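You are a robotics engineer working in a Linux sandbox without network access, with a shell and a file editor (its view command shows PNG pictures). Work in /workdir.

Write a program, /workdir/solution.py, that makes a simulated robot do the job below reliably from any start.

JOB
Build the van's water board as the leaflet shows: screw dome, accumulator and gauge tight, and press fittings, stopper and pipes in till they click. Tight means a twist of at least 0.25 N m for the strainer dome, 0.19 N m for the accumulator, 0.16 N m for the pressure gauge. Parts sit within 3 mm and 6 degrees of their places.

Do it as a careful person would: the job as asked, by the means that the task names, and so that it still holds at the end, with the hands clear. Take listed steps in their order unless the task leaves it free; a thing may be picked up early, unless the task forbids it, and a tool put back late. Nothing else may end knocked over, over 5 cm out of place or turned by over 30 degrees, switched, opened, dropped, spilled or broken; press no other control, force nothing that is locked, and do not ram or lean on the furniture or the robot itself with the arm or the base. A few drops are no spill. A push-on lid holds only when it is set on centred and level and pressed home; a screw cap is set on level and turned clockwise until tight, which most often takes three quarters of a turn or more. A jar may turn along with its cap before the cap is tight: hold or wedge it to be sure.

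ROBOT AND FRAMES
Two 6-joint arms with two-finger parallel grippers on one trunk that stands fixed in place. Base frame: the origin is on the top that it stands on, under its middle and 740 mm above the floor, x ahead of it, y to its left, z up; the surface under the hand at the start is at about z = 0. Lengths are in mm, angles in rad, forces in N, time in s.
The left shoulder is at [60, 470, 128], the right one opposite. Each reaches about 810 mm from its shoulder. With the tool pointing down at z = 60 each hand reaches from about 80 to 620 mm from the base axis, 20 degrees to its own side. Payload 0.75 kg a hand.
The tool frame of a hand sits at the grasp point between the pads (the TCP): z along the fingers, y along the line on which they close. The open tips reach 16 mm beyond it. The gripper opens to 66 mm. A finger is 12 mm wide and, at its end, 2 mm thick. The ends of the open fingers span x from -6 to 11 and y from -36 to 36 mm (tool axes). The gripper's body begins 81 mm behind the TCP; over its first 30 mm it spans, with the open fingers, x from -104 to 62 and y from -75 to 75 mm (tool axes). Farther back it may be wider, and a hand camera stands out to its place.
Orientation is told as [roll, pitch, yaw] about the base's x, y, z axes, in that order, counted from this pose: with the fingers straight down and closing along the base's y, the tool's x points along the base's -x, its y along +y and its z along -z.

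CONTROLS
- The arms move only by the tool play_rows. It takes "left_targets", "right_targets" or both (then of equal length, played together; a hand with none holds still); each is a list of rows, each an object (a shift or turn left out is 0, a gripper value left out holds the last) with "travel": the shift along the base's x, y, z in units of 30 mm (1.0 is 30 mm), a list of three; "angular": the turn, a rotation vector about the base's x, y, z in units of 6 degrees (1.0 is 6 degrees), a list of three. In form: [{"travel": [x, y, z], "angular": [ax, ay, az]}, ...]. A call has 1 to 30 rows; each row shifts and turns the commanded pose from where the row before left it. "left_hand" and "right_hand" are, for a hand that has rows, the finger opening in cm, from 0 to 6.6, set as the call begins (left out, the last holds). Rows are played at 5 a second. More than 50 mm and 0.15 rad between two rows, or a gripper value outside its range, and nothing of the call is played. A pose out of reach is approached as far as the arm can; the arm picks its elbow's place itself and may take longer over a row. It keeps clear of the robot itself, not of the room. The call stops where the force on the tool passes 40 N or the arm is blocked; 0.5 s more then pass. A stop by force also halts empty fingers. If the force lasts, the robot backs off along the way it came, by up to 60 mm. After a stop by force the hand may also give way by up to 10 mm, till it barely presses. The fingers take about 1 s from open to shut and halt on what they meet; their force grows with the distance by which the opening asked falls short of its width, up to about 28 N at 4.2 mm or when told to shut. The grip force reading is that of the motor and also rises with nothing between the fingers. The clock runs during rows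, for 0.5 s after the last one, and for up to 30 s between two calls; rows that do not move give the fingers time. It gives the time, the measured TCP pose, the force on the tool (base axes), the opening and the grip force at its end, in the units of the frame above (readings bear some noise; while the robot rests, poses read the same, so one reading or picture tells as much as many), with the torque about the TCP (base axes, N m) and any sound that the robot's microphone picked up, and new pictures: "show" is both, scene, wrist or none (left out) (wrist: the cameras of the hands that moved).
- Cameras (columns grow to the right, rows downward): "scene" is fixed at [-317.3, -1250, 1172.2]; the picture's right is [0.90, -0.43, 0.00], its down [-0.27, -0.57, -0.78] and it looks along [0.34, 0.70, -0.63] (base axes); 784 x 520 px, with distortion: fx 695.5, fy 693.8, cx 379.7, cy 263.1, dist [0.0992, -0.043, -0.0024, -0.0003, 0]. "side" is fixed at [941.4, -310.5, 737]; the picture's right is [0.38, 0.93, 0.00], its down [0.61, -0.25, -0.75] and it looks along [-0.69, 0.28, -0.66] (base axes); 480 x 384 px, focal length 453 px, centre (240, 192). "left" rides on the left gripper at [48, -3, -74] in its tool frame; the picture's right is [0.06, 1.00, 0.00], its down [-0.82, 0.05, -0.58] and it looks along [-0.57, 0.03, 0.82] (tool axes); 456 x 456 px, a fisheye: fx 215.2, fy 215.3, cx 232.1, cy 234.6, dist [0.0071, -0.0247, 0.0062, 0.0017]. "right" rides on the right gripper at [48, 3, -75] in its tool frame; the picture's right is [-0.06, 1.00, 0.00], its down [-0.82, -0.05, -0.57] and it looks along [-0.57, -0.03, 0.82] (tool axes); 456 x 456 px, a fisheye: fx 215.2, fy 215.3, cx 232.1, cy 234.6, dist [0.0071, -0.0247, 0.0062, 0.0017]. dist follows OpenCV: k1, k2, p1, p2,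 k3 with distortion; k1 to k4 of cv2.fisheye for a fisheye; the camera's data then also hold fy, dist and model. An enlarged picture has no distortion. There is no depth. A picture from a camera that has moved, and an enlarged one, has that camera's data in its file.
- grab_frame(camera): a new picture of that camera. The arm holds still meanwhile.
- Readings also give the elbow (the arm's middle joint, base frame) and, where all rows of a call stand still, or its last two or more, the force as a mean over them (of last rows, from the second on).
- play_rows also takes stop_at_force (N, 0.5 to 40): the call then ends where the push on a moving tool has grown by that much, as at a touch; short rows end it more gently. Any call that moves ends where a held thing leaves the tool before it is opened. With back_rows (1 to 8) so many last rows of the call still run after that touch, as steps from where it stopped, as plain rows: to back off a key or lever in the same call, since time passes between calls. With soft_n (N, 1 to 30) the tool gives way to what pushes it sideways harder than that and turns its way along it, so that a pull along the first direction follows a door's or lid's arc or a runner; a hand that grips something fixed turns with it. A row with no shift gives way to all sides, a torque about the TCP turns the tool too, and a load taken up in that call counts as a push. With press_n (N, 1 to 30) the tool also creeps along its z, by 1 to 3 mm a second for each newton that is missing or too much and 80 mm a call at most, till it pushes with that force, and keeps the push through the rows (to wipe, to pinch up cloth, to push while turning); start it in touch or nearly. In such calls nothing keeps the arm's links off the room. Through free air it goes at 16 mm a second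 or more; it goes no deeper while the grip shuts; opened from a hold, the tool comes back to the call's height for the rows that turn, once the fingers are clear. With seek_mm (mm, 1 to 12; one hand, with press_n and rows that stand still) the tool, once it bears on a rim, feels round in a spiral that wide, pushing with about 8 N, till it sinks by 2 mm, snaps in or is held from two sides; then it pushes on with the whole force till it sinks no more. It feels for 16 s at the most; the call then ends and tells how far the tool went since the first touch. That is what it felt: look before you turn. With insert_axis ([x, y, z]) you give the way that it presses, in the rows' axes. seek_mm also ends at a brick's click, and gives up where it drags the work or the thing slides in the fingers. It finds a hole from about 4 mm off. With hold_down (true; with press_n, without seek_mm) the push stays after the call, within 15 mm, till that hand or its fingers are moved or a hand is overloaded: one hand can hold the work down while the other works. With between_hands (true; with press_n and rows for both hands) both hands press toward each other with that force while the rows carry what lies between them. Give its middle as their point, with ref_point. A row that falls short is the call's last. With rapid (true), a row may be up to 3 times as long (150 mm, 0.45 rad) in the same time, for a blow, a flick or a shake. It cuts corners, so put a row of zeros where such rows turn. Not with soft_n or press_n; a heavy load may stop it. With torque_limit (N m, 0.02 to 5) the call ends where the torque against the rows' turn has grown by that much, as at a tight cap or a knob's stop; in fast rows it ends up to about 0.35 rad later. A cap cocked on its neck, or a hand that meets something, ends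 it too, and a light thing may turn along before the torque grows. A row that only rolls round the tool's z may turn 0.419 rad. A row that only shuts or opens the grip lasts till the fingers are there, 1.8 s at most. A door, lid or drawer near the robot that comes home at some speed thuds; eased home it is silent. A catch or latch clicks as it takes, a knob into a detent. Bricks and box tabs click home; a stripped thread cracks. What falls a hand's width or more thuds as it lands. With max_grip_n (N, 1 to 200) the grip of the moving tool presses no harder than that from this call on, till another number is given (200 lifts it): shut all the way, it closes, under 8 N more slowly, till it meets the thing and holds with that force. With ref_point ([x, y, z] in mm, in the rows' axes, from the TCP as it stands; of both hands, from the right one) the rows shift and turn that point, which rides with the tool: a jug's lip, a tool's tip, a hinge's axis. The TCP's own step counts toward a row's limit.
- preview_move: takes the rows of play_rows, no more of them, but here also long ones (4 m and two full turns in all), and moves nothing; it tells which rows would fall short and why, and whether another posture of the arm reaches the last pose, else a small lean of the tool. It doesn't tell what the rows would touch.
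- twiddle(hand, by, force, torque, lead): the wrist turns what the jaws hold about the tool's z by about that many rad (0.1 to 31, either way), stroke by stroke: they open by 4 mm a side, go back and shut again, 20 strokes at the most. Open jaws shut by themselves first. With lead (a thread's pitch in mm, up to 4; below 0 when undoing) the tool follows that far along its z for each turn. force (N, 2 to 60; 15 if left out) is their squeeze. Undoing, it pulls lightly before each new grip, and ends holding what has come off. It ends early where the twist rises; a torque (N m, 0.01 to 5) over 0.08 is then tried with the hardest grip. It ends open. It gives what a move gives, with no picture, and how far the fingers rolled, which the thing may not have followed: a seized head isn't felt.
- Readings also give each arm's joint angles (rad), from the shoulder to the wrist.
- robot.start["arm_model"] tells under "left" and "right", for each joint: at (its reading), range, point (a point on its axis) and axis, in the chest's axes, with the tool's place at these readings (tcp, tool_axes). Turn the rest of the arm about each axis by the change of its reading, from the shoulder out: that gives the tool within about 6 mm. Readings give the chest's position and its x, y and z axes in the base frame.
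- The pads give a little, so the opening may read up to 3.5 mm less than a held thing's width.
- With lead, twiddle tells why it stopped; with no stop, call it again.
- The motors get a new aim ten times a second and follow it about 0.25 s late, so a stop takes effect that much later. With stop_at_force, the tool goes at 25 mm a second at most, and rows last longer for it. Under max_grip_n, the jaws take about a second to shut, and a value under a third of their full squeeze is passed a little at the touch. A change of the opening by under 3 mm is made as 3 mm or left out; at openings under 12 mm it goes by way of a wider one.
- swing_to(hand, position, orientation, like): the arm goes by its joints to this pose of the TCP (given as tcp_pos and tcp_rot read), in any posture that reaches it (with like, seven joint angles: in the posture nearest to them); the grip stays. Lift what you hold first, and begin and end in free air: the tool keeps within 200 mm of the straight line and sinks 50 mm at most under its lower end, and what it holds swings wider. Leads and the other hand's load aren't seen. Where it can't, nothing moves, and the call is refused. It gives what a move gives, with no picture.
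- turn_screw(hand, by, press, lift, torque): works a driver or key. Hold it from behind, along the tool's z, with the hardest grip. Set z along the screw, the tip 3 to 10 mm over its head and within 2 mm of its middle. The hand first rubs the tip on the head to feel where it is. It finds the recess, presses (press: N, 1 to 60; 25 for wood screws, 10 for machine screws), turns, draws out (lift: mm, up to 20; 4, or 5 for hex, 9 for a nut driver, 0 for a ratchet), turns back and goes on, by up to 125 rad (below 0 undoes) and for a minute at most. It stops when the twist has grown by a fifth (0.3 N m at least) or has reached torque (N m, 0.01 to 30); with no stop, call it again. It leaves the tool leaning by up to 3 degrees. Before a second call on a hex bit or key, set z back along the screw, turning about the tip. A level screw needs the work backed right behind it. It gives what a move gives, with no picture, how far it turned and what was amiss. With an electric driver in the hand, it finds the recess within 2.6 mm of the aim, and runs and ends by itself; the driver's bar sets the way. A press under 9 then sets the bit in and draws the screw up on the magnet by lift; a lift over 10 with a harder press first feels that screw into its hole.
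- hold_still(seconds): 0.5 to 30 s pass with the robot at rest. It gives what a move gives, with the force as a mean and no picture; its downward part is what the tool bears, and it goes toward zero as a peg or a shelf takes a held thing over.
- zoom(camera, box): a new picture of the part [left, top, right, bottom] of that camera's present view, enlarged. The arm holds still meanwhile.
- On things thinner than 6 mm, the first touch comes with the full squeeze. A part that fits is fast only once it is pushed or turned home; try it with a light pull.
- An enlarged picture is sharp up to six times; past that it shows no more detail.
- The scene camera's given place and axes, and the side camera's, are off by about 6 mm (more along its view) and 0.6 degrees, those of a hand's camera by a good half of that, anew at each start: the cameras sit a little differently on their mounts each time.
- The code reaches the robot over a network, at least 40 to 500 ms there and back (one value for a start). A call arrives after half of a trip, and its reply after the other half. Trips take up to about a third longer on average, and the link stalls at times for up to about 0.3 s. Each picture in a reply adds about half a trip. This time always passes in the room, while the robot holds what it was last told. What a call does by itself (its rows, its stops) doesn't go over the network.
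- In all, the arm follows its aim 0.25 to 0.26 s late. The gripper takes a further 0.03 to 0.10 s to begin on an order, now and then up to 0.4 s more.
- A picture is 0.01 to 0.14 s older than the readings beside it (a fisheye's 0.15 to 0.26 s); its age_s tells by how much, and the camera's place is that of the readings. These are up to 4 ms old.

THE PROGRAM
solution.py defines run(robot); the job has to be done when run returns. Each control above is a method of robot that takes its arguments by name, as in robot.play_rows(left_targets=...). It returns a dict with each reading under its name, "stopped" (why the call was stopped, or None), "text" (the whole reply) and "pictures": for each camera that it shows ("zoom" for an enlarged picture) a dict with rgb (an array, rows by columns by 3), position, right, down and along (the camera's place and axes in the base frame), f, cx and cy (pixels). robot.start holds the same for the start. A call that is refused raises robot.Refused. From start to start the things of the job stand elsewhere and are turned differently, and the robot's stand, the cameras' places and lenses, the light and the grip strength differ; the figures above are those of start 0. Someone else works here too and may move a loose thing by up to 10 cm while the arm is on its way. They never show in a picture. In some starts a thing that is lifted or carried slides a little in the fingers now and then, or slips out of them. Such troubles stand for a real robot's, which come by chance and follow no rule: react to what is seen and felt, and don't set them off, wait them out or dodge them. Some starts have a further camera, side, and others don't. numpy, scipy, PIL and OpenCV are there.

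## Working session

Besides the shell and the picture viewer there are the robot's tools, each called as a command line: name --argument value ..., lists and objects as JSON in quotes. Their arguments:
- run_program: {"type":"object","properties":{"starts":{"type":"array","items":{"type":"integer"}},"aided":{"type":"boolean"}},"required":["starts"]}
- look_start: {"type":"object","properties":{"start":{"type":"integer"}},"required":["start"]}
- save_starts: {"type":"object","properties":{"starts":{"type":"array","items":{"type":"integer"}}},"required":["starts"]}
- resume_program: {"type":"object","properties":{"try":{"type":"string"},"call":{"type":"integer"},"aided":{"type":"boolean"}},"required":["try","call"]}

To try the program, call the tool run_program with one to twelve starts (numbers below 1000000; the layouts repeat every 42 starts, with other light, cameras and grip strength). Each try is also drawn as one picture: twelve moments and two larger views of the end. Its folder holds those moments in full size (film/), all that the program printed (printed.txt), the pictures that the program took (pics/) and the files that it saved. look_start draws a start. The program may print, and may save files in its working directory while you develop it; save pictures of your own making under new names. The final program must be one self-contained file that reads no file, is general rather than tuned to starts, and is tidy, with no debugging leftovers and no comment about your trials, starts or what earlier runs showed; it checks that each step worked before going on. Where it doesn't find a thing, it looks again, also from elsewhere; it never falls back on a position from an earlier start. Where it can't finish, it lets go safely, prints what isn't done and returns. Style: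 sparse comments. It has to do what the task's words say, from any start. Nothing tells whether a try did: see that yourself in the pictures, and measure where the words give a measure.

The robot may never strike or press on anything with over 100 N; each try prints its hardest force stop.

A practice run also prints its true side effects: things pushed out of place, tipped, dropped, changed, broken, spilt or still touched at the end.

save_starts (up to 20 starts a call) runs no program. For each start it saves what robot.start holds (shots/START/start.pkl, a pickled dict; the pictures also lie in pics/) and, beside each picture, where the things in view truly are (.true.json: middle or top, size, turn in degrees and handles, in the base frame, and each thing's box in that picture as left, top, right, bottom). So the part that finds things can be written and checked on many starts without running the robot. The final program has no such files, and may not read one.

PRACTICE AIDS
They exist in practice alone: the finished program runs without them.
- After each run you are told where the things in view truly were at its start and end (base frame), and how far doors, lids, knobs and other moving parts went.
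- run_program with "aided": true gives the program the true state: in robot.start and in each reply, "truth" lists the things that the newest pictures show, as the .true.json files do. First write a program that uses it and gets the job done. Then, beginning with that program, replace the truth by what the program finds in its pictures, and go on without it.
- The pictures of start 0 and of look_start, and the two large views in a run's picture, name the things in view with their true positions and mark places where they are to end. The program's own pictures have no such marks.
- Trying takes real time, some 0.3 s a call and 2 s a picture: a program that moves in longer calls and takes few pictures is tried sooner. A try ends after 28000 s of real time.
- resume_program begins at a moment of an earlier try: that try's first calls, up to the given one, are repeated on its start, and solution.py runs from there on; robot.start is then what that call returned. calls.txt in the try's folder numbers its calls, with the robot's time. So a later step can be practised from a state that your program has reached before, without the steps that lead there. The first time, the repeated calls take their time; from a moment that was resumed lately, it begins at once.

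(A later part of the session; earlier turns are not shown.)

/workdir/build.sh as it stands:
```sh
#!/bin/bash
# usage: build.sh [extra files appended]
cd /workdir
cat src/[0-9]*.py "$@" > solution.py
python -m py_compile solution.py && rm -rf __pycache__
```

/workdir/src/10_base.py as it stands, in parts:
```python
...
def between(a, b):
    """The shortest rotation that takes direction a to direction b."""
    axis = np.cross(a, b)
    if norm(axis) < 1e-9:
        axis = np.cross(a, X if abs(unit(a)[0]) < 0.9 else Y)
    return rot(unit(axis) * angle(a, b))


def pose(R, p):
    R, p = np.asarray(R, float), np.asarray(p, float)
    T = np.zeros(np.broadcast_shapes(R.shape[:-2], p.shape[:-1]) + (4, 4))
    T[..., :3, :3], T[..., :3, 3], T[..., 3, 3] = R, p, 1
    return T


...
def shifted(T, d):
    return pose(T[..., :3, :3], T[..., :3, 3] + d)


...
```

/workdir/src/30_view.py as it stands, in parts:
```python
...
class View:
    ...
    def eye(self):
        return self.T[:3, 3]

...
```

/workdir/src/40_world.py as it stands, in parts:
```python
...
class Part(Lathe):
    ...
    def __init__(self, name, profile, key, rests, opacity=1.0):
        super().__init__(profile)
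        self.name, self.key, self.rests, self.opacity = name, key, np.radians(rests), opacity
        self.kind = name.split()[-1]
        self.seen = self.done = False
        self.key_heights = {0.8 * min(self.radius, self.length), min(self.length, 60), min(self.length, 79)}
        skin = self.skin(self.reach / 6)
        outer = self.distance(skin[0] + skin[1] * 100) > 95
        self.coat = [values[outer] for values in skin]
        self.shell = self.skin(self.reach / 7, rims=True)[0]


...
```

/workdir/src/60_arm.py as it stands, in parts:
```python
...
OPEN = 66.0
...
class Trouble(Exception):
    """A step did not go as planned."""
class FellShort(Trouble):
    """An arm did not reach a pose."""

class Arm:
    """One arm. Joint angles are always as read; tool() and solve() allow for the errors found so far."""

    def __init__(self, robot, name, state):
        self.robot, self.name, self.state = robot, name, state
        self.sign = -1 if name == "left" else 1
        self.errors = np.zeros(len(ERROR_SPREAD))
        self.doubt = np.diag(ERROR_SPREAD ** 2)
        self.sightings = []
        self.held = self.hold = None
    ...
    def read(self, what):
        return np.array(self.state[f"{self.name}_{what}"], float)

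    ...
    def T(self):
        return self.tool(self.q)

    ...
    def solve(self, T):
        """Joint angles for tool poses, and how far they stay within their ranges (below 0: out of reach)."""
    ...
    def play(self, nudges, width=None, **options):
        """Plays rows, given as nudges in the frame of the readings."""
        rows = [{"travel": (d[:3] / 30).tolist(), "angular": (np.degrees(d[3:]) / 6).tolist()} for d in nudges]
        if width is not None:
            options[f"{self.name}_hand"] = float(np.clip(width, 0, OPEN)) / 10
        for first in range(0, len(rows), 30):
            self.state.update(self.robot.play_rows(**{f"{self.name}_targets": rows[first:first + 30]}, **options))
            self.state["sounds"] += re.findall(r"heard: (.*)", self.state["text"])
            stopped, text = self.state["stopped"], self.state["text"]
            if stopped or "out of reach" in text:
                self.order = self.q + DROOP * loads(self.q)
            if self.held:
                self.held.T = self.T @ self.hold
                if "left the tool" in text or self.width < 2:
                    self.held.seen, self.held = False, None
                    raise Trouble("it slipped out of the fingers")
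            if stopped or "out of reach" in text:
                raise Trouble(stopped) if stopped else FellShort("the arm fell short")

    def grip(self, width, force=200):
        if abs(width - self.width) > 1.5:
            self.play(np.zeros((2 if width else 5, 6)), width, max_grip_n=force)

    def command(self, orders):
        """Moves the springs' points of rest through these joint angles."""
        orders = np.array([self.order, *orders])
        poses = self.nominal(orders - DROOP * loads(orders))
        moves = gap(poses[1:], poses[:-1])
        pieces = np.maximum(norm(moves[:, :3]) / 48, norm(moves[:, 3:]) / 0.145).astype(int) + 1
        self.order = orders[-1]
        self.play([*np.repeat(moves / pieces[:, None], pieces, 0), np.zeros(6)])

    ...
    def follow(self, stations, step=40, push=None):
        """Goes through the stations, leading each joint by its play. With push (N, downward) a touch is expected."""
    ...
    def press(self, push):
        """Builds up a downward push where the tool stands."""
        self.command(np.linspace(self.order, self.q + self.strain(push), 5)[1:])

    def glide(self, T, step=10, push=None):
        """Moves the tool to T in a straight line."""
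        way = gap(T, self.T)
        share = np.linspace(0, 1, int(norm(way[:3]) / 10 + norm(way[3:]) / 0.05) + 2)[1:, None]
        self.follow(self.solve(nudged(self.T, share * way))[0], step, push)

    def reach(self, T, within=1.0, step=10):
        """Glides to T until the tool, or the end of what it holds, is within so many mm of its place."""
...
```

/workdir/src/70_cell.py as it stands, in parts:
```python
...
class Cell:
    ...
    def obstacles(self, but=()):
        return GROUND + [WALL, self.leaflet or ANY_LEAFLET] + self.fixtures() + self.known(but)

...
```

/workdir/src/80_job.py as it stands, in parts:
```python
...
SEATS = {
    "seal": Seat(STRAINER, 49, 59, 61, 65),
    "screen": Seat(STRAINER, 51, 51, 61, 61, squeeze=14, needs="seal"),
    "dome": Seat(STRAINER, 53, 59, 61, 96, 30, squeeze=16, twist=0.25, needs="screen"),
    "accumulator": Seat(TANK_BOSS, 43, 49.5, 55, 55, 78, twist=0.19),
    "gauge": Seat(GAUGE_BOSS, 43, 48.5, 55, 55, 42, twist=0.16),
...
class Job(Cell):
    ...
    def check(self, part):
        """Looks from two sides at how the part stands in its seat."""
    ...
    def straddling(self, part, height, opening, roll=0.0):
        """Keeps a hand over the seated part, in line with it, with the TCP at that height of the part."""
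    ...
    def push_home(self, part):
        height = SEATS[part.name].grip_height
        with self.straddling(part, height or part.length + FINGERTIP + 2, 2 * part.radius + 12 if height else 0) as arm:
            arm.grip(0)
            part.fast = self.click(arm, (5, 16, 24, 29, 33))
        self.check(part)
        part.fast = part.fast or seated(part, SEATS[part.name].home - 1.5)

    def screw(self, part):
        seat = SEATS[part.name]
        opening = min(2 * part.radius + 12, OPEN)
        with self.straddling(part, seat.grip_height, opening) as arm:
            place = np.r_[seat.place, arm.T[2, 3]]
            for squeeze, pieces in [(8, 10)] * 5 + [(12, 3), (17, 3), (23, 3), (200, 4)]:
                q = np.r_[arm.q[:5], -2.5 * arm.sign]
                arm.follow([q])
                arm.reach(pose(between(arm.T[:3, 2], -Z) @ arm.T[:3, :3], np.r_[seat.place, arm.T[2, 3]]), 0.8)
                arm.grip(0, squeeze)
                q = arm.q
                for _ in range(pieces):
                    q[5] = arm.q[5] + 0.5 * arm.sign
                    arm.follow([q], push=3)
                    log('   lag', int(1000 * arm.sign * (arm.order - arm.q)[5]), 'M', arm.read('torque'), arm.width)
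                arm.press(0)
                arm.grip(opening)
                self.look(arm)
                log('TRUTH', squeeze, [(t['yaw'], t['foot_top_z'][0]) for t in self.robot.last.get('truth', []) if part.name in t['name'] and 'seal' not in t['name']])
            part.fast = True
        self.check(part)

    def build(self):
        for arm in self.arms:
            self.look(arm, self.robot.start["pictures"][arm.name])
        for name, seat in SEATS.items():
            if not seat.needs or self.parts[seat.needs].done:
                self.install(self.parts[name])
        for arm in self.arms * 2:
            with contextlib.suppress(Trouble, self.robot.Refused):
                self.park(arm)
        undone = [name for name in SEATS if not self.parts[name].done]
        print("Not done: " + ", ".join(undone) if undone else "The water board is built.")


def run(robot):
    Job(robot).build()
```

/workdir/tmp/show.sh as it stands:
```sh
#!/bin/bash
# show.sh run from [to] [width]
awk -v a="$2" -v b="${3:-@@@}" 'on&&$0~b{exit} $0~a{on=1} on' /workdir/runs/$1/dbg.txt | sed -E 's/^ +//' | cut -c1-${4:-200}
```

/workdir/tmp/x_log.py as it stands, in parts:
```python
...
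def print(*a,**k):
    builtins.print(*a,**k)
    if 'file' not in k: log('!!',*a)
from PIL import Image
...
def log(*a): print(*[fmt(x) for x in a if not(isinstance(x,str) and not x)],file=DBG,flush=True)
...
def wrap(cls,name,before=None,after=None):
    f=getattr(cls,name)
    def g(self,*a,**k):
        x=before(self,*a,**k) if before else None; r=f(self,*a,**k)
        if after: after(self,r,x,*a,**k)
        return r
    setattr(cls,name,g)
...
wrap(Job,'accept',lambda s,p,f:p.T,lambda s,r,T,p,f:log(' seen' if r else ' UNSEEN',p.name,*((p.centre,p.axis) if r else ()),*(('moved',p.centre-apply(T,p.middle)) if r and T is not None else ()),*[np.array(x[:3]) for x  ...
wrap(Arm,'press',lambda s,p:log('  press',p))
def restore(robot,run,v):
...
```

```bash
cd /workdir && tmp/show.sh 018_start0 "SCREW gauge" "INSTALL blue" 110 | awk '/^TRUTH 8 .*-62/{on=1} on' | paste -sd' ' | sed -E 's/ #/\n#/g' | cut -c1-130 | head -48; echo; tmp/show.sh 018_start38 "SCREW dome" "INSTALL acc" 110 | awk '/^TRUTH 8 .*84/{on=1} on' | paste -sd' ' | sed -E 's/ #/\n#/g' | cut -c1-130 | head -50
```

```text
TRUTH 8 [(-62.0, 44.0)]
#760 t1387 r38 [381.2 -106.1 90.8] .43 F [-1 -2 -1]
#761 t1388 r2 [381.6 -104.5 90.8] .08 F [3 3 -2]
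#762 t1390 r5 [382.1 -105.0 90.9] .18 F [3 3 0] w 41.4 5.1
#763 t1392 r5 [382.1 -105.1 90.8] .12 F [7 7 4] lag 8 M [-.12 .07 .17] 41.4
#764 t1393 r5 [382.1 -105.1 90.7] .18 F [4 4 2] lag 10 M [-.03 -.04 .17] 41.4
#765 t1395 r5 [382.3 -105.0 90.6] .20 F [-5 -4 3] lag 7 M [.02 -.06 .15] 41.4
#766 t1396 r5 [382.2 -105.1 90.4] .13 F [6 5 2] lag 6 M [-.11 .09 .18] 41.4
#767 t1398 r5 [382.2 -105.0 90.4] .18 F [2 2 0] lag 10 M [-.04 -.03 .16] 41.4
#768 t1400 r5 [382.2 -105.2 90.3] .21 F [-1 0 0] lag 7 M [.10 -.08 .16] 41.4
#769 t1401 r5 [382.1 -105.4 90.3] .27 F [5 4 0] lag 5 M [-.03 -.03 .15] 41.4
#770 t1403 r5 [382.1 -105.2 90.3] .30 F [2 0 0] lag 7 M [.08 -.05 .14] 41.4
#771 t1404 r5 [382.1 -105.1 90.2] .14 F [6 5 2] lag 10 M [-.11 .10 .12] 41.4
#772 t1406 r5 [382.2 -105.1 90.1] .29 F [5 4 1] lag 10 M [-.15 -.14 .18] 41.4 press 0
#773 t1408 r5 [382.2 -105.1 90.2] .31 F [-5 -4 0]
#774 t1410 r2 [382.4 -104.9 90.1] .29 F [2 1 0] w 53.6 .00 look156 r .94 [-.05 .04 -.03] TRUTH 8 [(14.0, 43.0)]
#777 t1418 r38 [382.9 -104.3 91.4] .33 F [-4 -3 -2]
#778 t1419 r2 [382.4 -104.3 91.3] .14 F [8 7 0]
#779 t1422 r5 [382.0 -105.3 90.6] .19 F [8 7 0] w 41.0 10.6
#780 t1423 r5 [380.8 -104.8 90.6] .14 F [5 4 3] lag 12 M [-.09 .10 .32] 40.7
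#781 t1425 r5 [381.6 -104.8 90.4] .33 F [6 6 7] lag 15 M [-.12 .04 .32] 41.0
#782 t1426 r5 [381.8 -104.3 88.8] .22 F [-6 -5 1] lag 14 M [.07 -.05 .29] 40.7 press 0
#783 t1428 r5 [381.8 -104.3 88.7] .19 F [2 0 0]
#784 t1429 r2 [382.5 -103.2 88.8] .52 F [4 5 1] w 53.6 .10 look157 r .81 [-.14 -.31 -.12] TRUTH 12 [(-22.0, 43.0)]
#786 t1432 r12 [382.6 -103.7 89.1] .43 F [-2 -3 0]
#787 t1433 r2 [381.6 -105.0 89.4] .13 F [2 2 -1]
#788 t1436 r5 [382.8 -105.4 89.0] .22 F [7 8 2] w 40.7 15.9
#789 t1437 r5 [383.5 -105.9 89.1] .23 F [4 3 2] lag 20 M [.04 .00 .50] 41.0
#790 t1439 r5 [387.0 -110.5 88.4] .45 F [-6 -9 5] lag 12 M [.11 .00 .40] 39.6
#791 t1441 r5 [386.4 -120.3 87.7] 1.9 F [-3 -9 4] lag 15 M [.01 -.19 .46] 34.2 press 0
#792 t1442 r5 [386.2 -120.2 87.7] 1.9 F [0 0 0]
#793 t1444 r2 [386.3 -120.0 87.8] 1.9 F [-3 -2 -1] w 54.0 .00 look158 r .74 [-.06 -.17 -.10] TRUTH 17 [(-22.0, 43.0)]
#795 t1447 r12 [404.7 -122.0 92.3] 1.9 F [14 9 -5]
#796 t1448 r4 [403.1 -122.1 92.8] 1.1 F [14 -2 -2]
#797 t1450 r4 [402.2 -122.2 93.6] 1.2 F [27 3 0]
#798 t1451 r4 [362.6 -100.0 91.5] 2.7 F [12 -9 1]
#799 t1452 r3 [363.5 -98.4 91.7] 1.9 F [4 -7 7]
#800 t1454 r5 [366.6 -104.7 91.1] 2.5 F [1 -13 7] w 40.7 21.5
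#801 t1456 r5 [371.2 -102.3 89.9] .59 F [10 -5 8] lag 22 M [-.11 .10 .56] 41.0
#802 t1458 r5 [368.5 -96.0 88.3] .57 F [4 -8 4] lag 6 M [-.07 .06 .32] 40.3
#803 t1460 r5 [370.3 -84.9 87.5] 2.7 F [10 2 0] lag 0 M [.36 -.33 .39] 35.3 press 0
#804 t1462 r5 [350.6 -60.2 84.5] 5.2 F [1 2 1] stopped in row 5 (right hand): the held thing left the tool; th !! gauge: stopped i
#805 t1463 r2 [349.9 -59.7 84.6] 5.1 F [1 1 0] w 11.9 .10
#806 t1465 r6 [347.3 -59.4 140.6] 6.1 F [-1 0 -4] SCREW gauge
#807 t1466 r2 [347.3 -58.9 140.8] 6.2 F [0 0 0] w 54.4 .10
#808 t1469 r12 [385.7 -106.8 128.8] .44 F [-9 -8 -3] look159 r .92 [.51 .04 .11]
#810 t1471 r2 [381.7 -104.6 125.7] .37 F [9 9 1]
#811 t1473 r7 [381.7 -103.6 92.4] .24 F [0 1 2]

TRUTH 8 [(84.0, 54.0)]
#183 t351 l38 [382.3 107.8 82.9] .12 F [5 -6 1]
#184 t352 l2 [380.8 108.0 81.9] .36 F [5 -7 -2]
#185 t353 l2 [383.3 107.7 83.8] .19 F [3 -5 -2]
#186 t354 l2 [382.6 108.2 83.7] .10 F [7 -8 -1]
#187 t357 l5 [381.2 108.9 81.9] .23 F [7 -6 1] w 50.8 9.1
#188 t359 l5 [381.2 108.8 81.7] .26 F [4 -4 0] lag 2 M [.15 .14 .11] 50.8
#189 t360 l5 [381.3 108.8 81.5] .08 F [6 -9 0] lag 11 M [.10 .18 .17] 50.8
#190 t362 l5 [381.4 108.4 81.2] .18 F [-5 4 1] lag 14 M [-.30 -.18 .12] 50.8
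#191 t364 l5 [381.3 108.3 81.1] .18 F [8 -11 2] lag 16 M [.14 .10 .18] 50.8
#192 t366 l5 [381.1 108.2 80.9] .13 F [0 0 6] lag 10 M [-.01 .17 .14] 50.8
#193 t367 l5 [381.0 108.2 80.7] .10 F [-4 2 2] lag 7 M [-.14 -.22 .15] 50.8
#194 t369 l5 [381.1 108.3 80.5] .11 F [0 -1 5] lag 5 M [.13 -.16 .16] 50.8
#195 t371 l5 [381.0 108.4 80.4] .12 F [0 -2 5] lag 10 M [.11 .06 .22] 50.8
#196 t373 l5 [385.1 110.1 79.3] .24 F [1 -2 3] lag 3 M [.19 .00 .16] 50.8
#197 t375 l5 [385.5 108.3 80.6] .61 F [6 -4 0] lag 7 M [-.15 -.21 .26] 50.8 press 0
#198 t376 l5 [385.5 108.2 80.6] .63 F [0 0 0]
#199 t378 l2 [385.4 108.3 80.7] .62 F [0 1 -1] w 63.7 .00 look43 l .82 [.00 -.07 -.04] TRUTH 8 [(-147.0, 53.0)]
#202 t387 l38 [384.7 109.1 81.5] .36 F [0 1 0]
#203 t388 l2 [381.5 107.3 81.3] .17 F [-4 7 0]
#204 t389 l2 [382.4 107.9 81.3] .10 F [-7 6 -1]
#205 t392 l5 [381.3 108.1 81.5] .49 F [-8 7 0] w 51.1 6.8
#206 t394 l5 [380.1 106.0 80.0] .48 F [-3 0 3] lag 8 M [-.03 -.12 .21] 50.8
#207 t396 l5 [380.5 107.7 79.4] .62 F [6 -6 0] lag 17 M [.06 .15 .32] 51.1
#208 t397 l5 [382.9 108.9 79.2] .31 F [5 -7 0] lag 20 M [.11 .07 .39] 51.4
#209 t399 l5 [381.1 108.6 79.2] .52 F [4 -4 -1] lag 14 M [.02 .10 .37] 51.4
#210 t401 l5 [380.7 109.3 79.2] .62 F [0 0 0] lag 10 M [.00 .01 .28] 50.8
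#211 t402 l5 [381.1 108.9 79.1] .49 F [0 -2 0] lag 14 M [.13 .06 .35] 51.1
#212 t404 l5 [381.5 110.0 79.4] .69 F [-3 3 0] lag 16 M [-.05 .03 .38] 51.4
#213 t406 l5 [384.0 111.8 79.1] .56 F [-4 7 -1] lag 10 M [.08 .12 .29] 50.8
#214 t408 l5 [391.4 113.1 79.1] .16 F [4 1 0] lag 8 M [.25 -.03 .38] 47.9
#215 t410 l5 [393.1 107.7 81.2] 1.5 F [16 -14 0] lag 17 M [-.24 -.27 .33] 47.2 press 0
#216 t412 l5 [393.0 107.6 81.0] 1.5 F [1 0 -2]
#217 t413 l2 [393.0 107.6 81.0] 1.5 F [1 0 -1] w 64.0 .00 look44 l .81 [.09 -.05 .10] TRUTH 8 [(-149.0, 53.0)]
#220 t422 l38 [390.9 106.3 85.6] 1.6 F [-7 6 -1]
#221 t423 l2 [381.3 109.0 81.0] .39 F [3 -4 -2]
#222 t424 l2 [383.5 106.7 86.8] .17 F [0 2 -4]
#223 t426 l2 [382.3 108.2 84.1] .20 F [7 -8 -2]
#224 t427 l2 [381.1 107.6 83.8] .28 F [8 -8 0]
#225 t430 l5 [384.4 110.1 83.7] .09 F [9 -8 0] w 51.1 9.6
#226 t431 l5 [387.4 110.2 83.4] .62 F [10 -10 0] lag 1 M [.24 .17 .19] 51.1
#227 t433 l5 [389.8 108.9 83.4] 1.2 F [3 -2 0] lag 17 M [.17 .15 .35] 51.1
#228 t435 l5 [400.0 109.7 85.3] 2.8 F [20 -18 -2] lag 20 M [.31 .01 .63] 49.7 press 0
#229 t436 l5 [401.2 108.9 84.1] 3.2 F [4 -6 0]
#230 t439 l2 [401.3 108.7 83.5] 3.4 F [1 -2 0] w 64.4 .00 look45 l .82 [-.58 .94 -.02] TRUTH 12 [(-147.0, 53.0)]
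#232 t442 l12 [412.0 130.0 80.6] 2.1 F [-4 13 3]
#233 t444 l5 [382.0 97.8 82.3] 2.4 F [-3 10 0]
#234 t445 l3 [381.5 100.9 82.7] 1.1 F [3 -1 2]
#235 t446 l2 [379.4 108.5 79.4] .69 F [9 -8 0]
#236 t448 l2 [379.8 108.3 80.4] .45 F [3 -3 -1]
```

```bash
cd /workdir && tmp/show.sh 018_start0 "INSTALL accumulator" "INSTALL gauge" 170 | paste -sd' ' | sed -E 's/ #/\n#/g' | cut -c1-260 | head -62; for s in 0 12 16 38; do echo == $s; grep -E "^!!" runs/018_start$s/dbg.txt | cut -c1-75 | sed -E 's/row [0-9]+//' | uniq -c | head -24; done
```

```text
INSTALL accumulator PICK accumulator left tilt 40.9 at 68.0 open 66.0 [221.6 207.6 37.6] [.31 .95 -.02]
#367 t637 l13 [255.7 298.1 80.9] 41.9 F [-2 1 16] look60 l .80 [-18.4 -4.7 -2.1] UNSEEN accumulator [1.2 .11 .89] !! accumulator: it is not where it was
#369 t640 l6 [241.5 331.0 110.7] 40.8 F [-1 -2 -4] SEARCH accumulator
#370 t641 l4 [275.5 349.6 178.5] 24.1 F [0 1 -4] look61 l .82 [-2.5 -.98 -3.3]
#372 t648 l27 [204.9 189.8 178.8] 23.9 F [0 4 0] look62 l .85 [-3.0 -6.7 .59]
#374 t651 l13 [128.9 318.6 165.9] 35.2 F [0 -3 1] look63 l .86 [-1.1 .49 -.29] UNSEEN accumulator [26.5 .38 1.9] [26.2 .37 1.9]
#376 t656 l13 [327.0 98.8 210.9] 14.2 F [-5 7 -3] look64 l .89 [-.56 -.39 -.00]
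#378 t660 l10 [171.7 117.8 199.0] .23 F [3 -6 1] look65 l .87 [-.70 -1.1 .06]
#380 t662 l8 [245.0 283.4 189.1] 14.3 F [4 -5 1] look66 l .85 [-7.2 -.58 -1.2]
#382 t667 l19 [502.1 242.7 230.9] 11.4 F [-9 6 -4] look67 l .74 [1.4 -.99 -.28]
#384 t672 l19 [458.6 448.0 209.5] .39 F [8 -2 3] look68 l .83 [-17.5 -1.3 -.95]
#386 t676 l12 [289.8 426.1 189.9] 5.8 F [6 0 2] look69 l .87 [-6.9 -2.4 -2.2]
#388 t678 l6 [336.2 506.4 329.8] 12.0 F [-4 0 -5]
#389 t681 r11 [277.0 -445.2 191.7] 5.5 F [6 -2 2] look70 r .85 [-2.9 -1.7 -.28]
#391 t684 r13 [482.9 -445.2 209.0] .34 F [-9 0 -4] look71 r .85 [-1.8 -1.9 -.09]
#393 t689 r19 [479.6 -267.5 231.3] 11.4 F [-1 -1 -3] look72 r .90 [-9.2 -5.6 -.84]
#395 t694 r19 [243.4 -283.6 189.0] 14.0 F [4 3 1] look73 r .93 [-3.1 -3.9 .52]
#397 t697 r7 [189.2 -136.0 198.4] .26 F [-2 -8 -2] look74 r .85 [-.82 -1.8 .13]
#399 t700 r10 [357.9 -88.5 210.5] 13.9 F [-6 -7 -4] look75 r .88 [-.23 .11 .42] UNSEEN accumulator [17.4 .33 1.6] [16.9 .33 1.6] seen blue fitting [448.7 -360.1 22.4] [-1.0 -.09 .01] [15.4 .48 1.4] [13.6 .45 1.4] seen green fitting [335.7 -378.3 23.0] [.30 -.9
#401 t722 r13 [357.7 -480.6 333.5] 13.4 F [5 0 6]
#402 t727 l17 [327.2 81.8 209.9] 14.2 F [-4 7 -3] look76 l .86 [-6.9 .15 .59]
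#404 t730 l10 [175.9 140.6 200.6] .37 F [4 -7 2] look77 l .88 [-1.2 -2.3 .36]
#406 t733 l8 [217.7 283.4 189.9] 14.3 F [3 -6 1] look78 l .84 [-6.8 -.55 -1.7]
#408 t738 l19 [505.4 232.5 230.7] 11.3 F [-10 6 -5] look79 l .61 [-2.1 -1.7 -.56]
#410 t742 l19 [475.2 434.3 209.2] .02 F [10 -3 2] look80 l .61 [-1.2 -1.7 -.13]
#412 t746 l12 [284.0 425.5 189.6] 6.2 F [6 0 3] look81 l .88 [-3.9 -.62 -.53]
#414 t747 l6 [326.6 508.6 335.2] 12.7 F [-2 -1 -5]
#415 t749 r7 [275.3 -414.7 189.6] 5.5 F [6 0 2] look82 r .81 [-4.5 -5.4 -.28]
#417 t753 r12 [471.2 -441.8 210.7] .07 F [-11 0 -4] look83 r .74 [-4.2 -2.8 -1.1]
#419 t757 r19 [502.7 -266.5 229.4] 11.5 F [-6 -3 -2] look84 r .70 [-8.3 -2.3 .26]
#421 t762 r18 [217.0 -297.3 191.2] 14.1 F [5 4 1] look85 r .84 [-4.4 -7.3 .64]
#423 t765 r8 [198.4 -111.0 199.2] .20 F [-2 -8 -2] look86 r .84 [-1.4 .39 .00]
#425 t768 r10 [327.9 -75.5 210.5] 14.2 F [-5 -4 -2] look87 r .86 [-.32 -.58 .30] UNSEEN accumulator [22.9 .38 1.6] [22.8 .38 1.6] seen blue fitting [425.9 -366.3 24.3] [.99 .10 -.05] [24.7 .61 1.5] [21.2 .57 1.4] seen green fitting [329.9 -385.4 20.2] [.31 -.9
#427 t789 r13 [353.7 -481.1 334.0] 13.6 F [6 1 5]
#428 t793 l17 [344.4 89.4 208.0] 14.2 F [-5 8 -2] look88 l .89 [-13.3 -1.8 -.09]
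#430 t796 l10 [182.0 127.8 200.0] .18 F [3 -7 2] look89 l .87 [-1.4 -.63 .19]
#432 t799 l8 [219.7 286.1 188.7] 14.1 F [4 -5 1] look90 l .87 [-.16 1.1 -.36]
#434 t804 l19 [470.9 258.1 231.5] 11.3 F [-9 5 -4] look91 l .78 [-4.0 -3.2 -.67]
#436 t808 l18 [450.5 458.5 209.3] .22 F [9 -2 2] look92 l .69 [2.8 -1.7 -.25]
#438 t811 l12 [274.5 445.1 189.0] 5.8 F [6 0 2] look93 l .92 [-3.2 .14 -.07]
#440 t813 l6 [324.4 509.0 331.2] 11.9 F [-4 -1 -4]
#441 t815 r7 [299.4 -424.2 190.5] 5.6 F [3 -1 3] look94 r .82 [1.9 -.56 -.51]
#443 t818 r12 [470.5 -448.4 212.2] .32 F [-9 1 -3] look95 r .67 [-4.5 -3.9 -1.0]
#445 t823 r19 [503.1 -250.2 230.7] 11.3 F [-10 -6 -4] look96 r .69 [-4.2 .30 .73]
#447 t827 r18 [216.7 -301.5 189.7] 14.3 F [5 4 1] look97 r .85 [-4.4 -5.8 .90]
#449 t830 r7 [170.6 -141.5 198.3] .08 F [-2 -6 -3] look98 r .85 [-1.5 1.9 -.27]
#451 t833 r10 [343.5 -73.2 210.3] 14.1 F [-7 -7 -4] look99 r .88 [-2.6 -.65 .00] UNSEEN accumulator [26.8 .39 1.7] [23.3 .37 1.7] seen blue fitting [439.7 -365.0 22.3] [-.99 -.12 .07] [27.0 .62 1.5] [26.6 .62 1.5] seen green fitting [328.4 -386.3 21.9] [.33 -.
#453 t854 r13 [354.0 -482.5 338.7] 13.9 F [6 0 4]
#454 t858 l16 [354.7 81.7 210.0] 14.1 F [-6 8 -4] look100 l .90 [-16.1 -3.3 -.39]
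#456 t861 l10 [173.8 122.3 199.2] .29 F [3 -9 0] look101 l .86 [-1.6 .13 .10]
#458 t863 l7 [244.8 290.8 191.2] 14.3 F [4 -6 2] look102 l .83 [1.5 .83 -.53]
#460 t868 l18 [489.9 256.0 228.6] 11.2 F [-10 5 -3] look103 l .69 [-4.9 -5.3 -.57]
#462 t872 l19 [472.7 423.4 209.5] .35 F [11 -2 2] look104 l .69 [1.7 -.91 .18]
#464 t876 l12 [306.8 409.2 191.5] 5.6 F [6 -1 2] look105 l .90 [-3.6 .46 .06]
#466 t878 l6 [322.6 509.3 331.0] 12.1 F [2 1 -3]
#467 t880 r8 [310.7 -446.3 191.0] 5.4 F [2 0 3] look106 r .85 [3.4 -1.0 -.54]
#469 t883 r12 [474.3 -455.9 208.6] .44 F [-10 0 -3] look107 r .75 [-4.8 -3.9 -.58]
#471 t887 r18 [506.4 -246.9 229.3] 10.9 F [-10 -5 -4] look108 r .70 [-2.7 .57 .67]
#473 t892 r18 [237.9 -304.3 192.6] 14.2 F [5 4 2] look109 r .91 [-3.9 -3.8 .74]
#475 t894 r7 [195.9 -144.5 197.5] .27 F [-3 -7 -2] look110 r .85 [-1.6 1.6 -.37]
#477 t897 r10 [351.4 -91.7 211.0] 14.0 F [-7 -7 -3] look111 r .85 [-6.1 -1.3 -.41] seen accumulator [241.9 270.3 36.9] [.32 .95 -.03] [50.0 .51 1.9] [43.6 .48 1.9] seen blue fitting [440.5 -365.7 21.4] [-.99 -.13 .06] [29.5 .64 1.5] [29.1 .63 1.5] seen green f
#479 t915 r13 [353.1 -486.8 334.4] 13.6 F [6 0 6]
== 0
      5 !! dome: stopped in  (left hand): the held thing left the tool; the co
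      1 !! dome: stopped in  (left hand): the arm was blocked (hand on somethi
      7 !! dome: stopped in  (left hand): the force on the tool passed its lim
      1 !! accumulator: it is not where it was
      3 !! accumulator: it is not to be seen
      1 !! accumulator: it is not where it was
      7 !! accumulator: the arm fell short
      1 !! gauge: stopped in  (right hand): the force on the tool passed its l
      3 !! gauge: stopped in  (right hand): the held thing left the tool; the 
      9 !! gauge: stopped in  (right hand): the force on the tool passed its l
      1 !! blue fitting: it is not where it was
      3 !! blue fitting: it does not go in
      1 !! blue fitting: it is not where it was
      1 !! blue fitting: it does not go in
      1 !! green fitting: it is not where it was
      1 !! red fitting: it is not where it was
     13 !! red fitting: no grasp has room
      1 !! stopper: it is not to be seen
      1 !! stopper: it is not where it was
     12 !! stopper: the arm fell short
      1 !! blue pipe: it is not where it was
      1 !! blue pipe: stopped in  (right hand): the force on the tool passed i
      1 !! blue pipe: it does not go in
     14 !! green pipe: no grasp has room
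== 12
      1 !! dome: stopped in  (left hand): the held thing left the tool; the co
      1 !! dome: stopped in  (left hand): the arm was blocked (hand on somethi
     11 !! dome: stopped in  (left hand): the force on the tool passed its lim
      3 !! accumulator: it does not show in the hand
      1 !! accumulator: it does not go in
      3 !! accumulator: it is not to be seen
      5 !! accumulator: no grasp has room
      1 !! gauge: stopped in  (right hand): the held thing left the tool; the 
     12 !! gauge: stopped in  (right hand): the force on the tool passed its l
      1 !! blue fitting: it is not where it was
      1 !! blue fitting: it is not to be seen
      1 !! blue fitting: it is not where it was
      1 !! blue fitting: it is not to be seen
      1 !! blue fitting: it is not where it was
      1 !! blue fitting: it does not go in
      1 !! green fitting: it is not where it was
      1 !! green fitting: stopped in  (right hand): the force on the tool pass
      1 !! red fitting: it is not where it was
      1 !! red fitting: it slipped out of the fingers
     12 !! red fitting: no grasp has room
      2 !! stopper: it is not where it was
     10 !! stopper: it is not to be seen
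      2 !! blue pipe: it is not to be seen
      2 !! blue pipe: it does not go in
== 16
      4 !! dome: stopped in  (left hand): the held thing left the tool; the co
      1 !! dome: stopped in  (left hand): the arm was blocked (hand on somethi
      8 !! dome: stopped in  (left hand): the force on the tool passed its lim
      2 !! accumulator: it is not where it was
      1 !! accumulator: it does not show in the hand
      2 !! accumulator: it is not to be seen
      3 !! accumulator: the arm fell short
      1 !! accumulator: stopped in  (right hand): the held thing left the tool
      3 !! accumulator: the arm fell short
     14 !! gauge: it is not to be seen
     13 !! stopper: stopped in  (right hand): the force on the tool passed its
      1 !! blue pipe: the arm fell short
      1 !! blue pipe: it is not where it was
     14 !! green pipe: no grasp has room
      1 !! Not done: dome, accumulator, gauge, stopper, green pipe
== 38
      2 !! dome: stopped in  (left hand): the held thing left the tool; the co
     11 !! dome: stopped in  (left hand): the force on the tool passed its lim
      1 !! accumulator: it is not where it was
      1 !! accumulator: it is not to be seen
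      1 !! accumulator: it is not where it was
     10 !! accumulator: no grasp has room
      2 !! gauge: it does not go in
      1 !! gauge: stopped in  (right hand): the held thing left the tool; the 
      1 !! gauge: it does not go in
      7 !! gauge: it is not where it was
      1 !! blue fitting: stopped in  (left hand): the held thing left the tool
      3 !! blue fitting: it slipped out of the fingers
      7 !! blue fitting: it is not to be seen
      4 !! green fitting: stopped in  (left hand): the force on the tool passe
      1 !! green fitting: it does not show in the hand
      1 !! green fitting: it does not go in
      3 !! green fitting: the arm fell short
      5 !! green fitting: no grasp has room
     13 !! red fitting: no grasp has room
     14 !! stopper: the arm fell short
      1 !! Not done: dome, accumulator, gauge, blue fitting, green fitting, red fit
```

```bash
cd /workdir && python - <<'E'
import re
p='src/60_arm.py'; s=open(p).read()
s=s.replace('''class Arm:
    """One arm.''','''class Stalled(Trouble):
    """A turn met the torque that was asked for."""


class Arm:
    """One arm.''')
s=s.replace('''            if stopped or "out of reach" in text:
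                raise Trouble(stopped) if stopped else FellShort("the arm fell short")
''','''            if stopped:
                raise (Stalled if "torque" in stopped else Trouble)(stopped)
            if "out of reach" in text:
                raise FellShort("the arm fell short")
''')
s=s.replace('def command(self, orders):','def command(self, orders, **options):').replace('pieces, 0), np.zeros(6)])','pieces, 0), np.zeros(6)], **options)')
s=s.replace('''    def glide(self''','''    def twist(self, by, pace, torque):
        """Turns the hand clockwise, by pace a row. Tells whether it met that torque."""
        turns = np.linspace(0, by, int(by / pace) + 2)[1:, None] * self.sign * np.eye(6)[5]
        try:
            self.command(self.order + turns, torque_limit=torque)
        except Stalled:
            return True
        return False

    def glide(self''')
open(p,'w').write(s)
p='src/40_world.py'; s=open(p).read()
s=s.replace("self.seen = self.done = False","self.seen = self.fast = self.done = False")
open(p,'w').write(s)
p='src/80_job.py'; s=open(p).read()
a=s.index("    def screw("); b=s.index("    def build(")
s=s[:a]+'''    def screw(self, part):
        """Runs the part down stroke by stroke with a light grip, then tightens it with a firm one."""
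        def grip_at(roll, squeeze):
            for q in (np.r_[arm.q[:5], roll * arm.sign], None):
                arm.reach(pose(between(arm.T[:3, 2], -Z) @ arm.T[:3, :3], place), 0.8 if q is None else 1.5)
                if q is not None:
                    arm.follow([np.r_[arm.q[:5], q[5]]])
            arm.grip(0, squeeze)
            if abs(arm.width + 1 - 2 * part.radius) > 3:
                part.seen = False
                raise Trouble("the fingers missed it")
            arm.press(3)

        seat = SEATS[part.name]
        opening = min(2 * part.radius + 13, OPEN)
        place = np.r_[seat.place, (seat.home + seat.loose) / 2 + seat.grip_height]
        with self.straddling(part, seat.grip_height, opening) as arm:
            first, stroke = self.free_stroke(arm, part)
            for _ in range(int(32 / stroke) + 3):
                grip_at(first, 16)
                stalled = arm.twist(stroke, 0.135, 0.12)
                arm.grip(opening)
                if stalled:
                    grip_at(np.clip(arm.q[5] * arm.sign, first, first + stroke - 0.2), 200)
                    part.fast = arm.twist(0.16, 0.0056, 1.3 * seat.twist)
                    arm.grip(opening)
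                if part.fast:
                    break
        self.check(part)

    def free_stroke(self, arm, part):
        """The beginning and the length of the longest turn for which the hand has room."""
        rolls = np.arange(-2.6, 2.65, 0.1)
        postures = np.c_[np.tile(arm.solve(shifted(arm.T, -5 * Z))[0][:5], (len(rolls), 1)), rolls * arm.sign]
        room = arm.room(postures, self.obstacles(but=[part]), 2)
        first = last = np.abs(rolls - arm.q[5] * arm.sign).argmin()
        free = np.r_[room > room[first] - 1.5, False]
        while last - first < 38 and (free[first - 1] or free[last + 1]):
            first, last = (first - 1, last) if free[first - 1] and (first + last > len(rolls) or not free[last + 1]) else (first, last + 1)
        return rolls[first], max(rolls[last] - rolls[first], 0.5)

'''+s[b:]
s=s.replace("(5, 16, 24, 29, 33)","(5, 16, 23, 28, 31)")
open(p,'w').write(s)
s=open('tmp/x_log.py').read()
s=s.replace("""wrap(Arm,'press',""","""wrap(Arm,'twist',None,lambda s,r,x,*a:log('  twist',*a,r,'q6',s.q[5]*s.sign,'M',s.read('torque')[2],s.width))
class Abort(BaseException): pass
NT=[0]; T0=time.time()
def _after(s,r,x,p):
    log('END',p.name,p.done,'real',int(time.time()-T0),'cpu',int(time.process_time()))
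    if not p.done: raise Abort
wrap(Job,'install',None,_after)
def _lg(s):
    NT[0]+=1
    if NT[0]>MAXT: raise Abort
wrap(Job,'let_go',_lg); MAXT=7
def run(robot):
    try: Job(robot).build()
    except Abort: builtins.print('ABORT')
wrap(Arm,'press',""")
s=s.replace("    builtins.print(*a,**k)\n","    builtins.print(*(a if 'file' in k else [str(x)[:70] for x in a]),**k)\n")
open('tmp/x_log.py','w').write(s)
E
./build.sh tmp/x_log.py
```

```text
(no output)
```

run_program --starts '[0,38]' --aided true

```text
start 0: the program ran to its end; ended at 1188 s after 611 calls; force stops 0; side effects: none; picture: runs/019_start0/film.png
truly, at the start (base frame, mm): dome seal middle [325.0, 230.0, 19.0], turned -90.0 degrees; strainer screen middle [199.0, -32.0, 31.0], turned 141.0 degrees; strainer dome middle [327.0, 314.0, 34.0], turned -34.0 degrees; accumulator middle [241.0, 249.0, 36.0], turned -14.0 degrees; pressure gauge middle [336.0, 420.0, 23.0], turned -108.0 degrees; check fitting middle [441.0, -384.0, 21.0], turned -84.0 degrees; pipe tail middle [380.0, -320.0, 49.0], turned -90.0 degrees; check fitting middle [331.0, -408.0, 21.0], turned -161.0 degrees; pipe tail middle [380.0, -390.0, 49.0], turned -90.0 degrees; check fitting middle [304.0, -247.0, 21.0], turned 148.0 degrees; pipe tail middle [380.0, -250.0, 49.0], turned -90.0 degrees; port stopper middle [180.0, -413.0, 13.0], turned 103.0 degrees; manifold plate middle [340.0, -20.0, 36.0], turned -90.0 degrees; water kit board middle [330.0, -20.0, 15.0], turned -90.0 degrees; water board leaflet middle [607.0, 32.0, 133.0], turned -89.0 degrees
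truly, at the end (base frame, mm): dome seal middle [382.0, 89.0, 51.0], turned 87.0 degrees; strainer screen middle [382.0, 88.0, 73.0], turned -166.0 degrees; strainer dome middle [382.0, 88.0, 78.0], turned 76.0 degrees; accumulator middle [382.0, -20.0, 107.0], turned -165.0 degrees; pressure gauge middle [382.0, -125.0, 66.0], turned -12.0 degrees; check fitting middle [294.0, 88.0, 67.0], turned 165.0 degrees; pipe tail middle [380.0, -320.0, 49.0], turned -90.0 degrees; check fitting middle [294.0, 16.0, 67.0], turned -118.0 degrees; pipe tail middle [380.0, -390.0, 49.0], turned -90.0 degrees; check fitting middle [294.0, -56.0, 67.0], turned 155.0 degrees; pipe tail middle [380.0, -250.0, 49.0], turned -90.0 degrees; port stopper middle [179.0, -413.0, 13.0], turned 103.0 degrees; orange t-shirt middle [398.0, -757.0, 32.0], its own corners (two of the hem, then the upper outer ends) [[337.0, -761.0, 2.0], [390.0, -755.0, 1.0], [431.0, -858.0, 1.0], [347.0, -682.0, 1.0]], the middle of its top edge [481.0, -766.0, 3.0], 18% lying open; water kit board middle [330.0, -20.0, 15.0], turned -90.0 degrees; manifold plate middle [340.0, -20.0, 36.0], turned -90.0 degrees
truly, parts that move: label printer cover turns from 0 (shut) to 110 (open) degrees: -0 at the start, -0 to -0 on the way, -0 at the end
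stopper: the arm fell short
stopper: the arm fell short
stopper: the arm fell short
stopper: the arm fell short
stopper: the arm fell short
stopper: the arm fell short
stopper: the arm fell short
stopper: the arm fell short
ABORT

start 38: the program ran to its end; ended at 1458 s after 697 calls; force stops 0; side effects: none; picture: runs/019_start38/film.png
truly, at the start (base frame, mm): dome seal middle [325.0, 230.0, 19.0], turned -90.0 degrees; strainer screen middle [282.0, 309.0, 31.0], turned -47.0 degrees; strainer dome middle [309.0, 385.0, 34.0], turned -113.0 degrees; accumulator middle [178.0, 64.0, 34.0], turned 123.0 degrees; pressure gauge middle [450.0, 374.0, 32.0], turned -109.0 degrees; check fitting middle [341.0, -272.0, 21.0], turned -33.0 degrees; pipe tail middle [380.0, -320.0, 49.0], turned -90.0 degrees; check fitting middle [191.0, -113.0, 21.0], turned -45.0 degrees; pipe tail middle [380.0, -390.0, 49.0], turned -90.0 degrees; check fitting middle [214.0, -188.0, 21.0], turned -160.0 degrees; pipe tail middle [380.0, -250.0, 49.0], turned -90.0 degrees; port stopper middle [272.0, -461.0, 13.0], turned -56.0 degrees; manifold plate middle [340.0, -20.0, 36.0], turned -90.0 degrees; water kit board middle [330.0, -20.0, 15.0], turned -90.0 degrees; water board leaflet middle [592.0, -17.0, 133.0], turned -90.0 degrees
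truly, at the end (base frame, mm): dome seal middle [381.0, 88.0, 51.0], turned -17.0 degrees; strainer screen middle [382.0, 87.0, 73.0], turned -104.0 degrees; strainer dome middle [382.0, 88.0, 78.0], turned -160.0 degrees; accumulator middle [381.0, -20.0, 107.0], turned -170.0 degrees; pressure gauge middle [381.0, -125.0, 66.0], turned -18.0 degrees; check fitting middle [294.0, 88.0, 67.0], turned -166.0 degrees; pipe tail middle [293.0, 16.0, 119.0], turned 46.0 degrees; check fitting middle [293.0, 16.0, 67.0], turned -178.0 degrees; pipe tail middle [294.0, 88.0, 119.0], turned -136.0 degrees; check fitting middle [293.0, -56.0, 67.0], turned 174.0 degrees; pipe tail middle [293.0, -56.0, 119.0], turned -179.0 degrees; port stopper middle [293.0, -128.0, 55.0], turned -137.0 degrees; orange t-shirt middle [398.0, -757.0, 32.0], its own corners (two of the hem, then the upper outer ends) [[337.0, -761.0, 2.0], [390.0, -755.0, 1.0], [431.0, -858.0, 1.0], [347.0, -682.0, 1.0]], the middle of its top edge [481.0, -766.0, 3.0], 18% lying open
The water board is built.
```

```bash
cd /workdir; for s in 0 38; do echo == $s; grep -E "^(END|PICK|SET_DOWN|PUSH|SEARCH)|twist|heard" runs/019_start$s/dbg.txt | sed -E 's/^ +//; s/.*heard/heard/' | cut -c1-60 | paste -sd';' ; done; tmp/show.sh 019_start0 "INSTALL stopper" | head -14 | cut -c1-400; grep -m2 "torque" runs/019_start0/dbg.txt
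```

```text
== 0
SEARCH seal;PICK seal left tilt 9.6 at 13.8 open 23.2 [324.8 250.2 16.9];PUSH_DOWN seal;END seal True real 181 cpu 32;PICK screen left tilt .79 at 32.0 open 47.5 [199.3 -12.2 8.3;END screen True real 230 cpu 35;PICK dome left tilt 4.0 at 30.0 open 66.0 [328.9 336.8 9.0] ;twist 3.8 .14 .12 False q6 2.0 M .14 51.1;twist 3.8 .14 .12 False q6 2.0 M .11 50.8;twist 3.8 .14 .12 False q6 2.0 M .16 50.4;twist 3.8 .14 .12 False q6 2.0 M .16 51.1;twist 3.8 .14 .12 False q6 2.0 M .13 50.8;twist 3.8 .14 .12 True q6 -1.6 M -.40 50.8;twist .16 .01 .33 True q6 -1.6 M .05 50.0;END dome True real 559 cpu 39;PICK accumulator left tilt 40.9 at 68.0 open 66.0 [221.6 207;twist 3.8 .14 .12 False q6 2.0 M .11 54.7;twist 3.8 .14 .12 False q6 2.0 M .14 55.1;twist 3.8 .14 .12 False q6 2.0 M .14 55.4;twist 3.8 .14 .12 False q6 2.0 M .15 54.7;twist 3.8 .14 .12 False q6 2.0 M .15 54.7;twist 3.8 .14 .12 False q6 2.0 M .15 54.7;twist 3.8 .14 .12 True q6 .39 M -.40 54.4;twist .16 .01 .25 True q6 .43 M -.01 54.4;END accumulator True real 971 cpu 43;PICK gauge left tilt 59.6 at 39.5 open 60.0 [336.1 440.2 .21;twist 2.1 .14 .12 False q6 .30 M .14 40.7;twist 2.1 .14 .12 False q6 .29 M .16 40.7;twist 2.1 .14 .12 False q6 .29 M .14 41.0;twist 2.1 .14 .12 False q6 .30 M .18 40.7;twist 2.1 .14 .12 False q6 .29 M .15 40.7;twist 2.1 .14 .12 False q6 .30 M .16 41.0;twist 2.1 .14 .12 False q6 .30 M .13 40.7;twist 2.1 .14 .12 False q6 .30 M .16 40.7;twist 2.1 .14 .12 False q6 .29 M .14 41.0;twist 2.1 .14 .12 False q6 .29 M .11 40.7;twist 2.1 .14 .12 False q6 .30 M .15 40.7;twist 2.1 .14 .12 True q6 .19 M -.36 41.0;twist .16 .01 .21 True q6 .11 M .10 40.7;END gauge True real 1474 cpu 48;PICK blue fitting right tilt .99 at 47.0 open 42.0 [470.6 -3;SET_DOWN blue fitting right tilt .00 at 47.0 open 42.0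 [130.;PICK blue fitting right tilt 40.2 at 52.8 open 42.0 [128.8 -;heard: snap;END blue fitting True real 1572 cpu 52;PICK green fitting right tilt 49.6 at 53.9 open 42.0 [320.6 ;heard: snap;END green fitting True real 1644 cpu 55;PICK red fitting right tilt 10.5 at 45.4 open 36.0 [288.3 -2;SET_DOWN red fitting right tilt 10.0 at 45.4 open 42.0 [130.;PICK red fitting right tilt 39.8 at 52.8 open 42.0 [129.3 -1;heard: snap;END red fitting True real 1726 cpu 59;PICK stopper right tilt 16.6 at 25.9 open 39.6 [196.5 -386.3;PICK stopper right tilt 16.1 at 25.9 open 39.6 [195.9 -386.6;PICK stopper right tilt 15.6 at 25.9 open 39.6 [196.0 -386.8;PICK stopper right tilt 15.1 at 25.9 open 39.6 [196.2 -386.7;PICK stopper right tilt 14.6 at 25.9 open 39.6 [195.9 -387.0;PICK stopper right tilt 14.0 at 25.9 open 39.6 [195.9 -386.9;PICK stopper right tilt 13.6 at 25.9 open 39.6 [195.9 -386.8;PICK stopper right tilt 13.2 at 25.9 open 39.6 [196.2 -386.7
== 38
SEARCH seal;PICK seal left tilt 9.7 at 13.8 open 23.2 [325.0 250.1 17.2];PUSH_DOWN seal;END seal True real 180 cpu 32;PICK screen left tilt .60 at 32.0 open 47.5 [281.9 328.7 9.2;END screen True real 233 cpu 35;PICK dome left tilt 1.5 at 30.0 open 66.0 [308.2 404.3 9.0] ;twist 3.8 .14 .12 False q6 2.0 M .15 51.1;twist 3.8 .14 .12 False q6 2.0 M .12 50.4;twist 3.8 .14 .12 False q6 2.0 M .16 51.1;twist 3.8 .14 .12 False q6 2.0 M .08 50.8;twist 3.8 .14 .12 False q6 2.0 M .18 50.4;twist 3.8 .14 .12 True q6 -1.6 M -.46 51.4;twist .16 .01 .33 True q6 -1.6 M -.01 50.8;END dome True real 584 cpu 39;PICK accumulator left tilt 32.8 at 68.0 open 66.0 [240.1 90.;twist 3.8 .14 .12 False q6 2.0 M .11 55.6;twist 3.8 .14 .12 False q6 2.0 M .13 54.6;twist 3.8 .14 .12 False q6 2.0 M .14 53.9;twist 3.8 .14 .12 False q6 2.0 M .16 53.9;twist 3.8 .14 .12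 False q6 2.0 M .16 54.6;twist 3.8 .14 .12 False q6 2.0 M .12 55.6;twist 3.8 .14 .12 True q6 .63 M -.32 54.9;twist .16 .01 .25 False q6 .77 M .45 54.6;twist 3.8 .14 .12 True q6 -1.8 M -.32 54.9;twist .16 .01 .25 True q6 -1.8 M -.04 54.6;END accumulator True real 1106 cpu 44;PICK gauge left tilt 60.0 at 39.5 open 60.0 [450.6 393.8 9.0;twist 2.1 .14 .12 False q6 .28 M .10 40.9;twist 2.1 .14 .12 False q6 .29 M .17 40.9;twist 2.1 .14 .12 False q6 .29 M .13 40.6;twist 2.1 .14 .12 False q6 .29 M .12 40.9;twist 2.1 .14 .12 False q6 .28 M .16 40.9;twist 2.1 .14 .12 False q6 .30 M .08 40.6;twist 2.1 .14 .12 False q6 .30 M .17 40.9;twist 2.1 .14 .12 False q6 .29 M .12 40.9;twist 2.1 .14 .12 False q6 .30 M .13 40.6;twist 2.1 .14 .12 False q6 .28 M .14 40.9;twist 2.1 .14 .12 False q6 .29 M .12 40.9;twist 2.1 .14 .12 True q6 .15 M -.37 40.9;twist .16 .01 .21 True q6 .10 M -.12 40.2;END gauge True real 1610 cpu 48;PICK blue fitting right tilt 39.3 at 21.2 open 31.0 [324.5 -;SET_DOWN blue fitting right tilt 40.0 at 21.2 open 42.0 [121;PICK blue fitting left tilt 39.4 at 52.8 open 42.0 [121.2 11;heard: snap;END blue fitting True real 1735 cpu 53;PICK green fitting left tilt 28.1 at 51.5 open 42.0 [172.7 -;heard: snap;END green fitting True real 1806 cpu 56;PICK red fitting right tilt 39.7 at 52.8 open 42.0 [224.2 -1;heard: snap;END red fitting True real 1872 cpu 59;PICK stopper right tilt 7.5 at 29.0 open 28.6 [285.4 -428.7 ;SET_DOWN stopper right tilt .00 at 29.0 open 39.6 [118.0 -14;PICK stopper right tilt 37.9 at 34.8 open 39.6 [119.3 -140.7;PUSH_HOME stopper;heard: snap;END stopper True real 1975 cpu 64;PICK blue pipe right tilt 19.7 at 54.0 open 30.0 [380.1 -370;heard: snap;END blue pipe True real 2038 cpu 67;PICK green pipe right tilt 10.1 at 54.0 open 30.0 [379.7 -30;heard: snap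;END green pipe True real 2098 cpu 69;PICK red pipe right tilt .78 at 54.0 open 30.0 [380.0 -231.2;heard: snap;END red pipe True real 2150 cpu 72
INSTALL stopper
PICK stopper right tilt 16.6 at 25.9 open 39.6 [196.5 -386.3 14.3] [-.92 -.38 -.06]
#569 t1133 l15 [366.4 515.6 334.3] 12.3 F [1 -1 -3]
#570 t1134 r2 [253.3 -34.4 122.6] 49.1 F [0 3 -4] w 38.9 .10
#571 t1138 r15 [185.4 -388.4 65.4] 16.1 F [5 3 0]
look89 r .77 [-.40 .02 -.52]
seen stopper [179.3 -393.4 13.1] [-.92 -.37 -.07] moved [-.57 -.18 -.12] [41.0 .88 1.4]
#573 t1139 r3 [181.1 -393.9 50.8] 16.2 F [1 2 3]
#574 t1140 r6 [177.9 -395.0 42.5] 15.9 F [1 0 3] right hand out of reach, approached as far as the arm can: row 2 (row 2: the arm would meet the robot's body; short by 3.0 mm and 0.0 rad) [.40 -.31 2.
!! stopper: the arm fell short
PICK stopper right tilt 16.1 at 25.9 open 39.6 [195.9 -386.6 14.3] [-.92 -.37 -.07]
#575 t1142 r2 [181.8 -392.1 63.6] 16.4 F [0 -2 -4]
look90 r .69 [-.03 -.02 -.01]
seen stopper [179.4 -393.5 13.1] [-.92 -.37 -.08] moved [.07 -.11 .02] [45.4 .91 1.5]
  #173 t360 l30 [381.0 107.8 85.3] .05 F [1 -1 0] stopped in row 3 (left hand): the torque grew by the amount asked; the commanded pose is now the measured one
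  #181 t371 l30 [382.1 108.2 87.6] .37 F [2 -4 2] stopped in row 6 (left hand): the torque grew by the amount asked; the commanded pose is now the measured one
```

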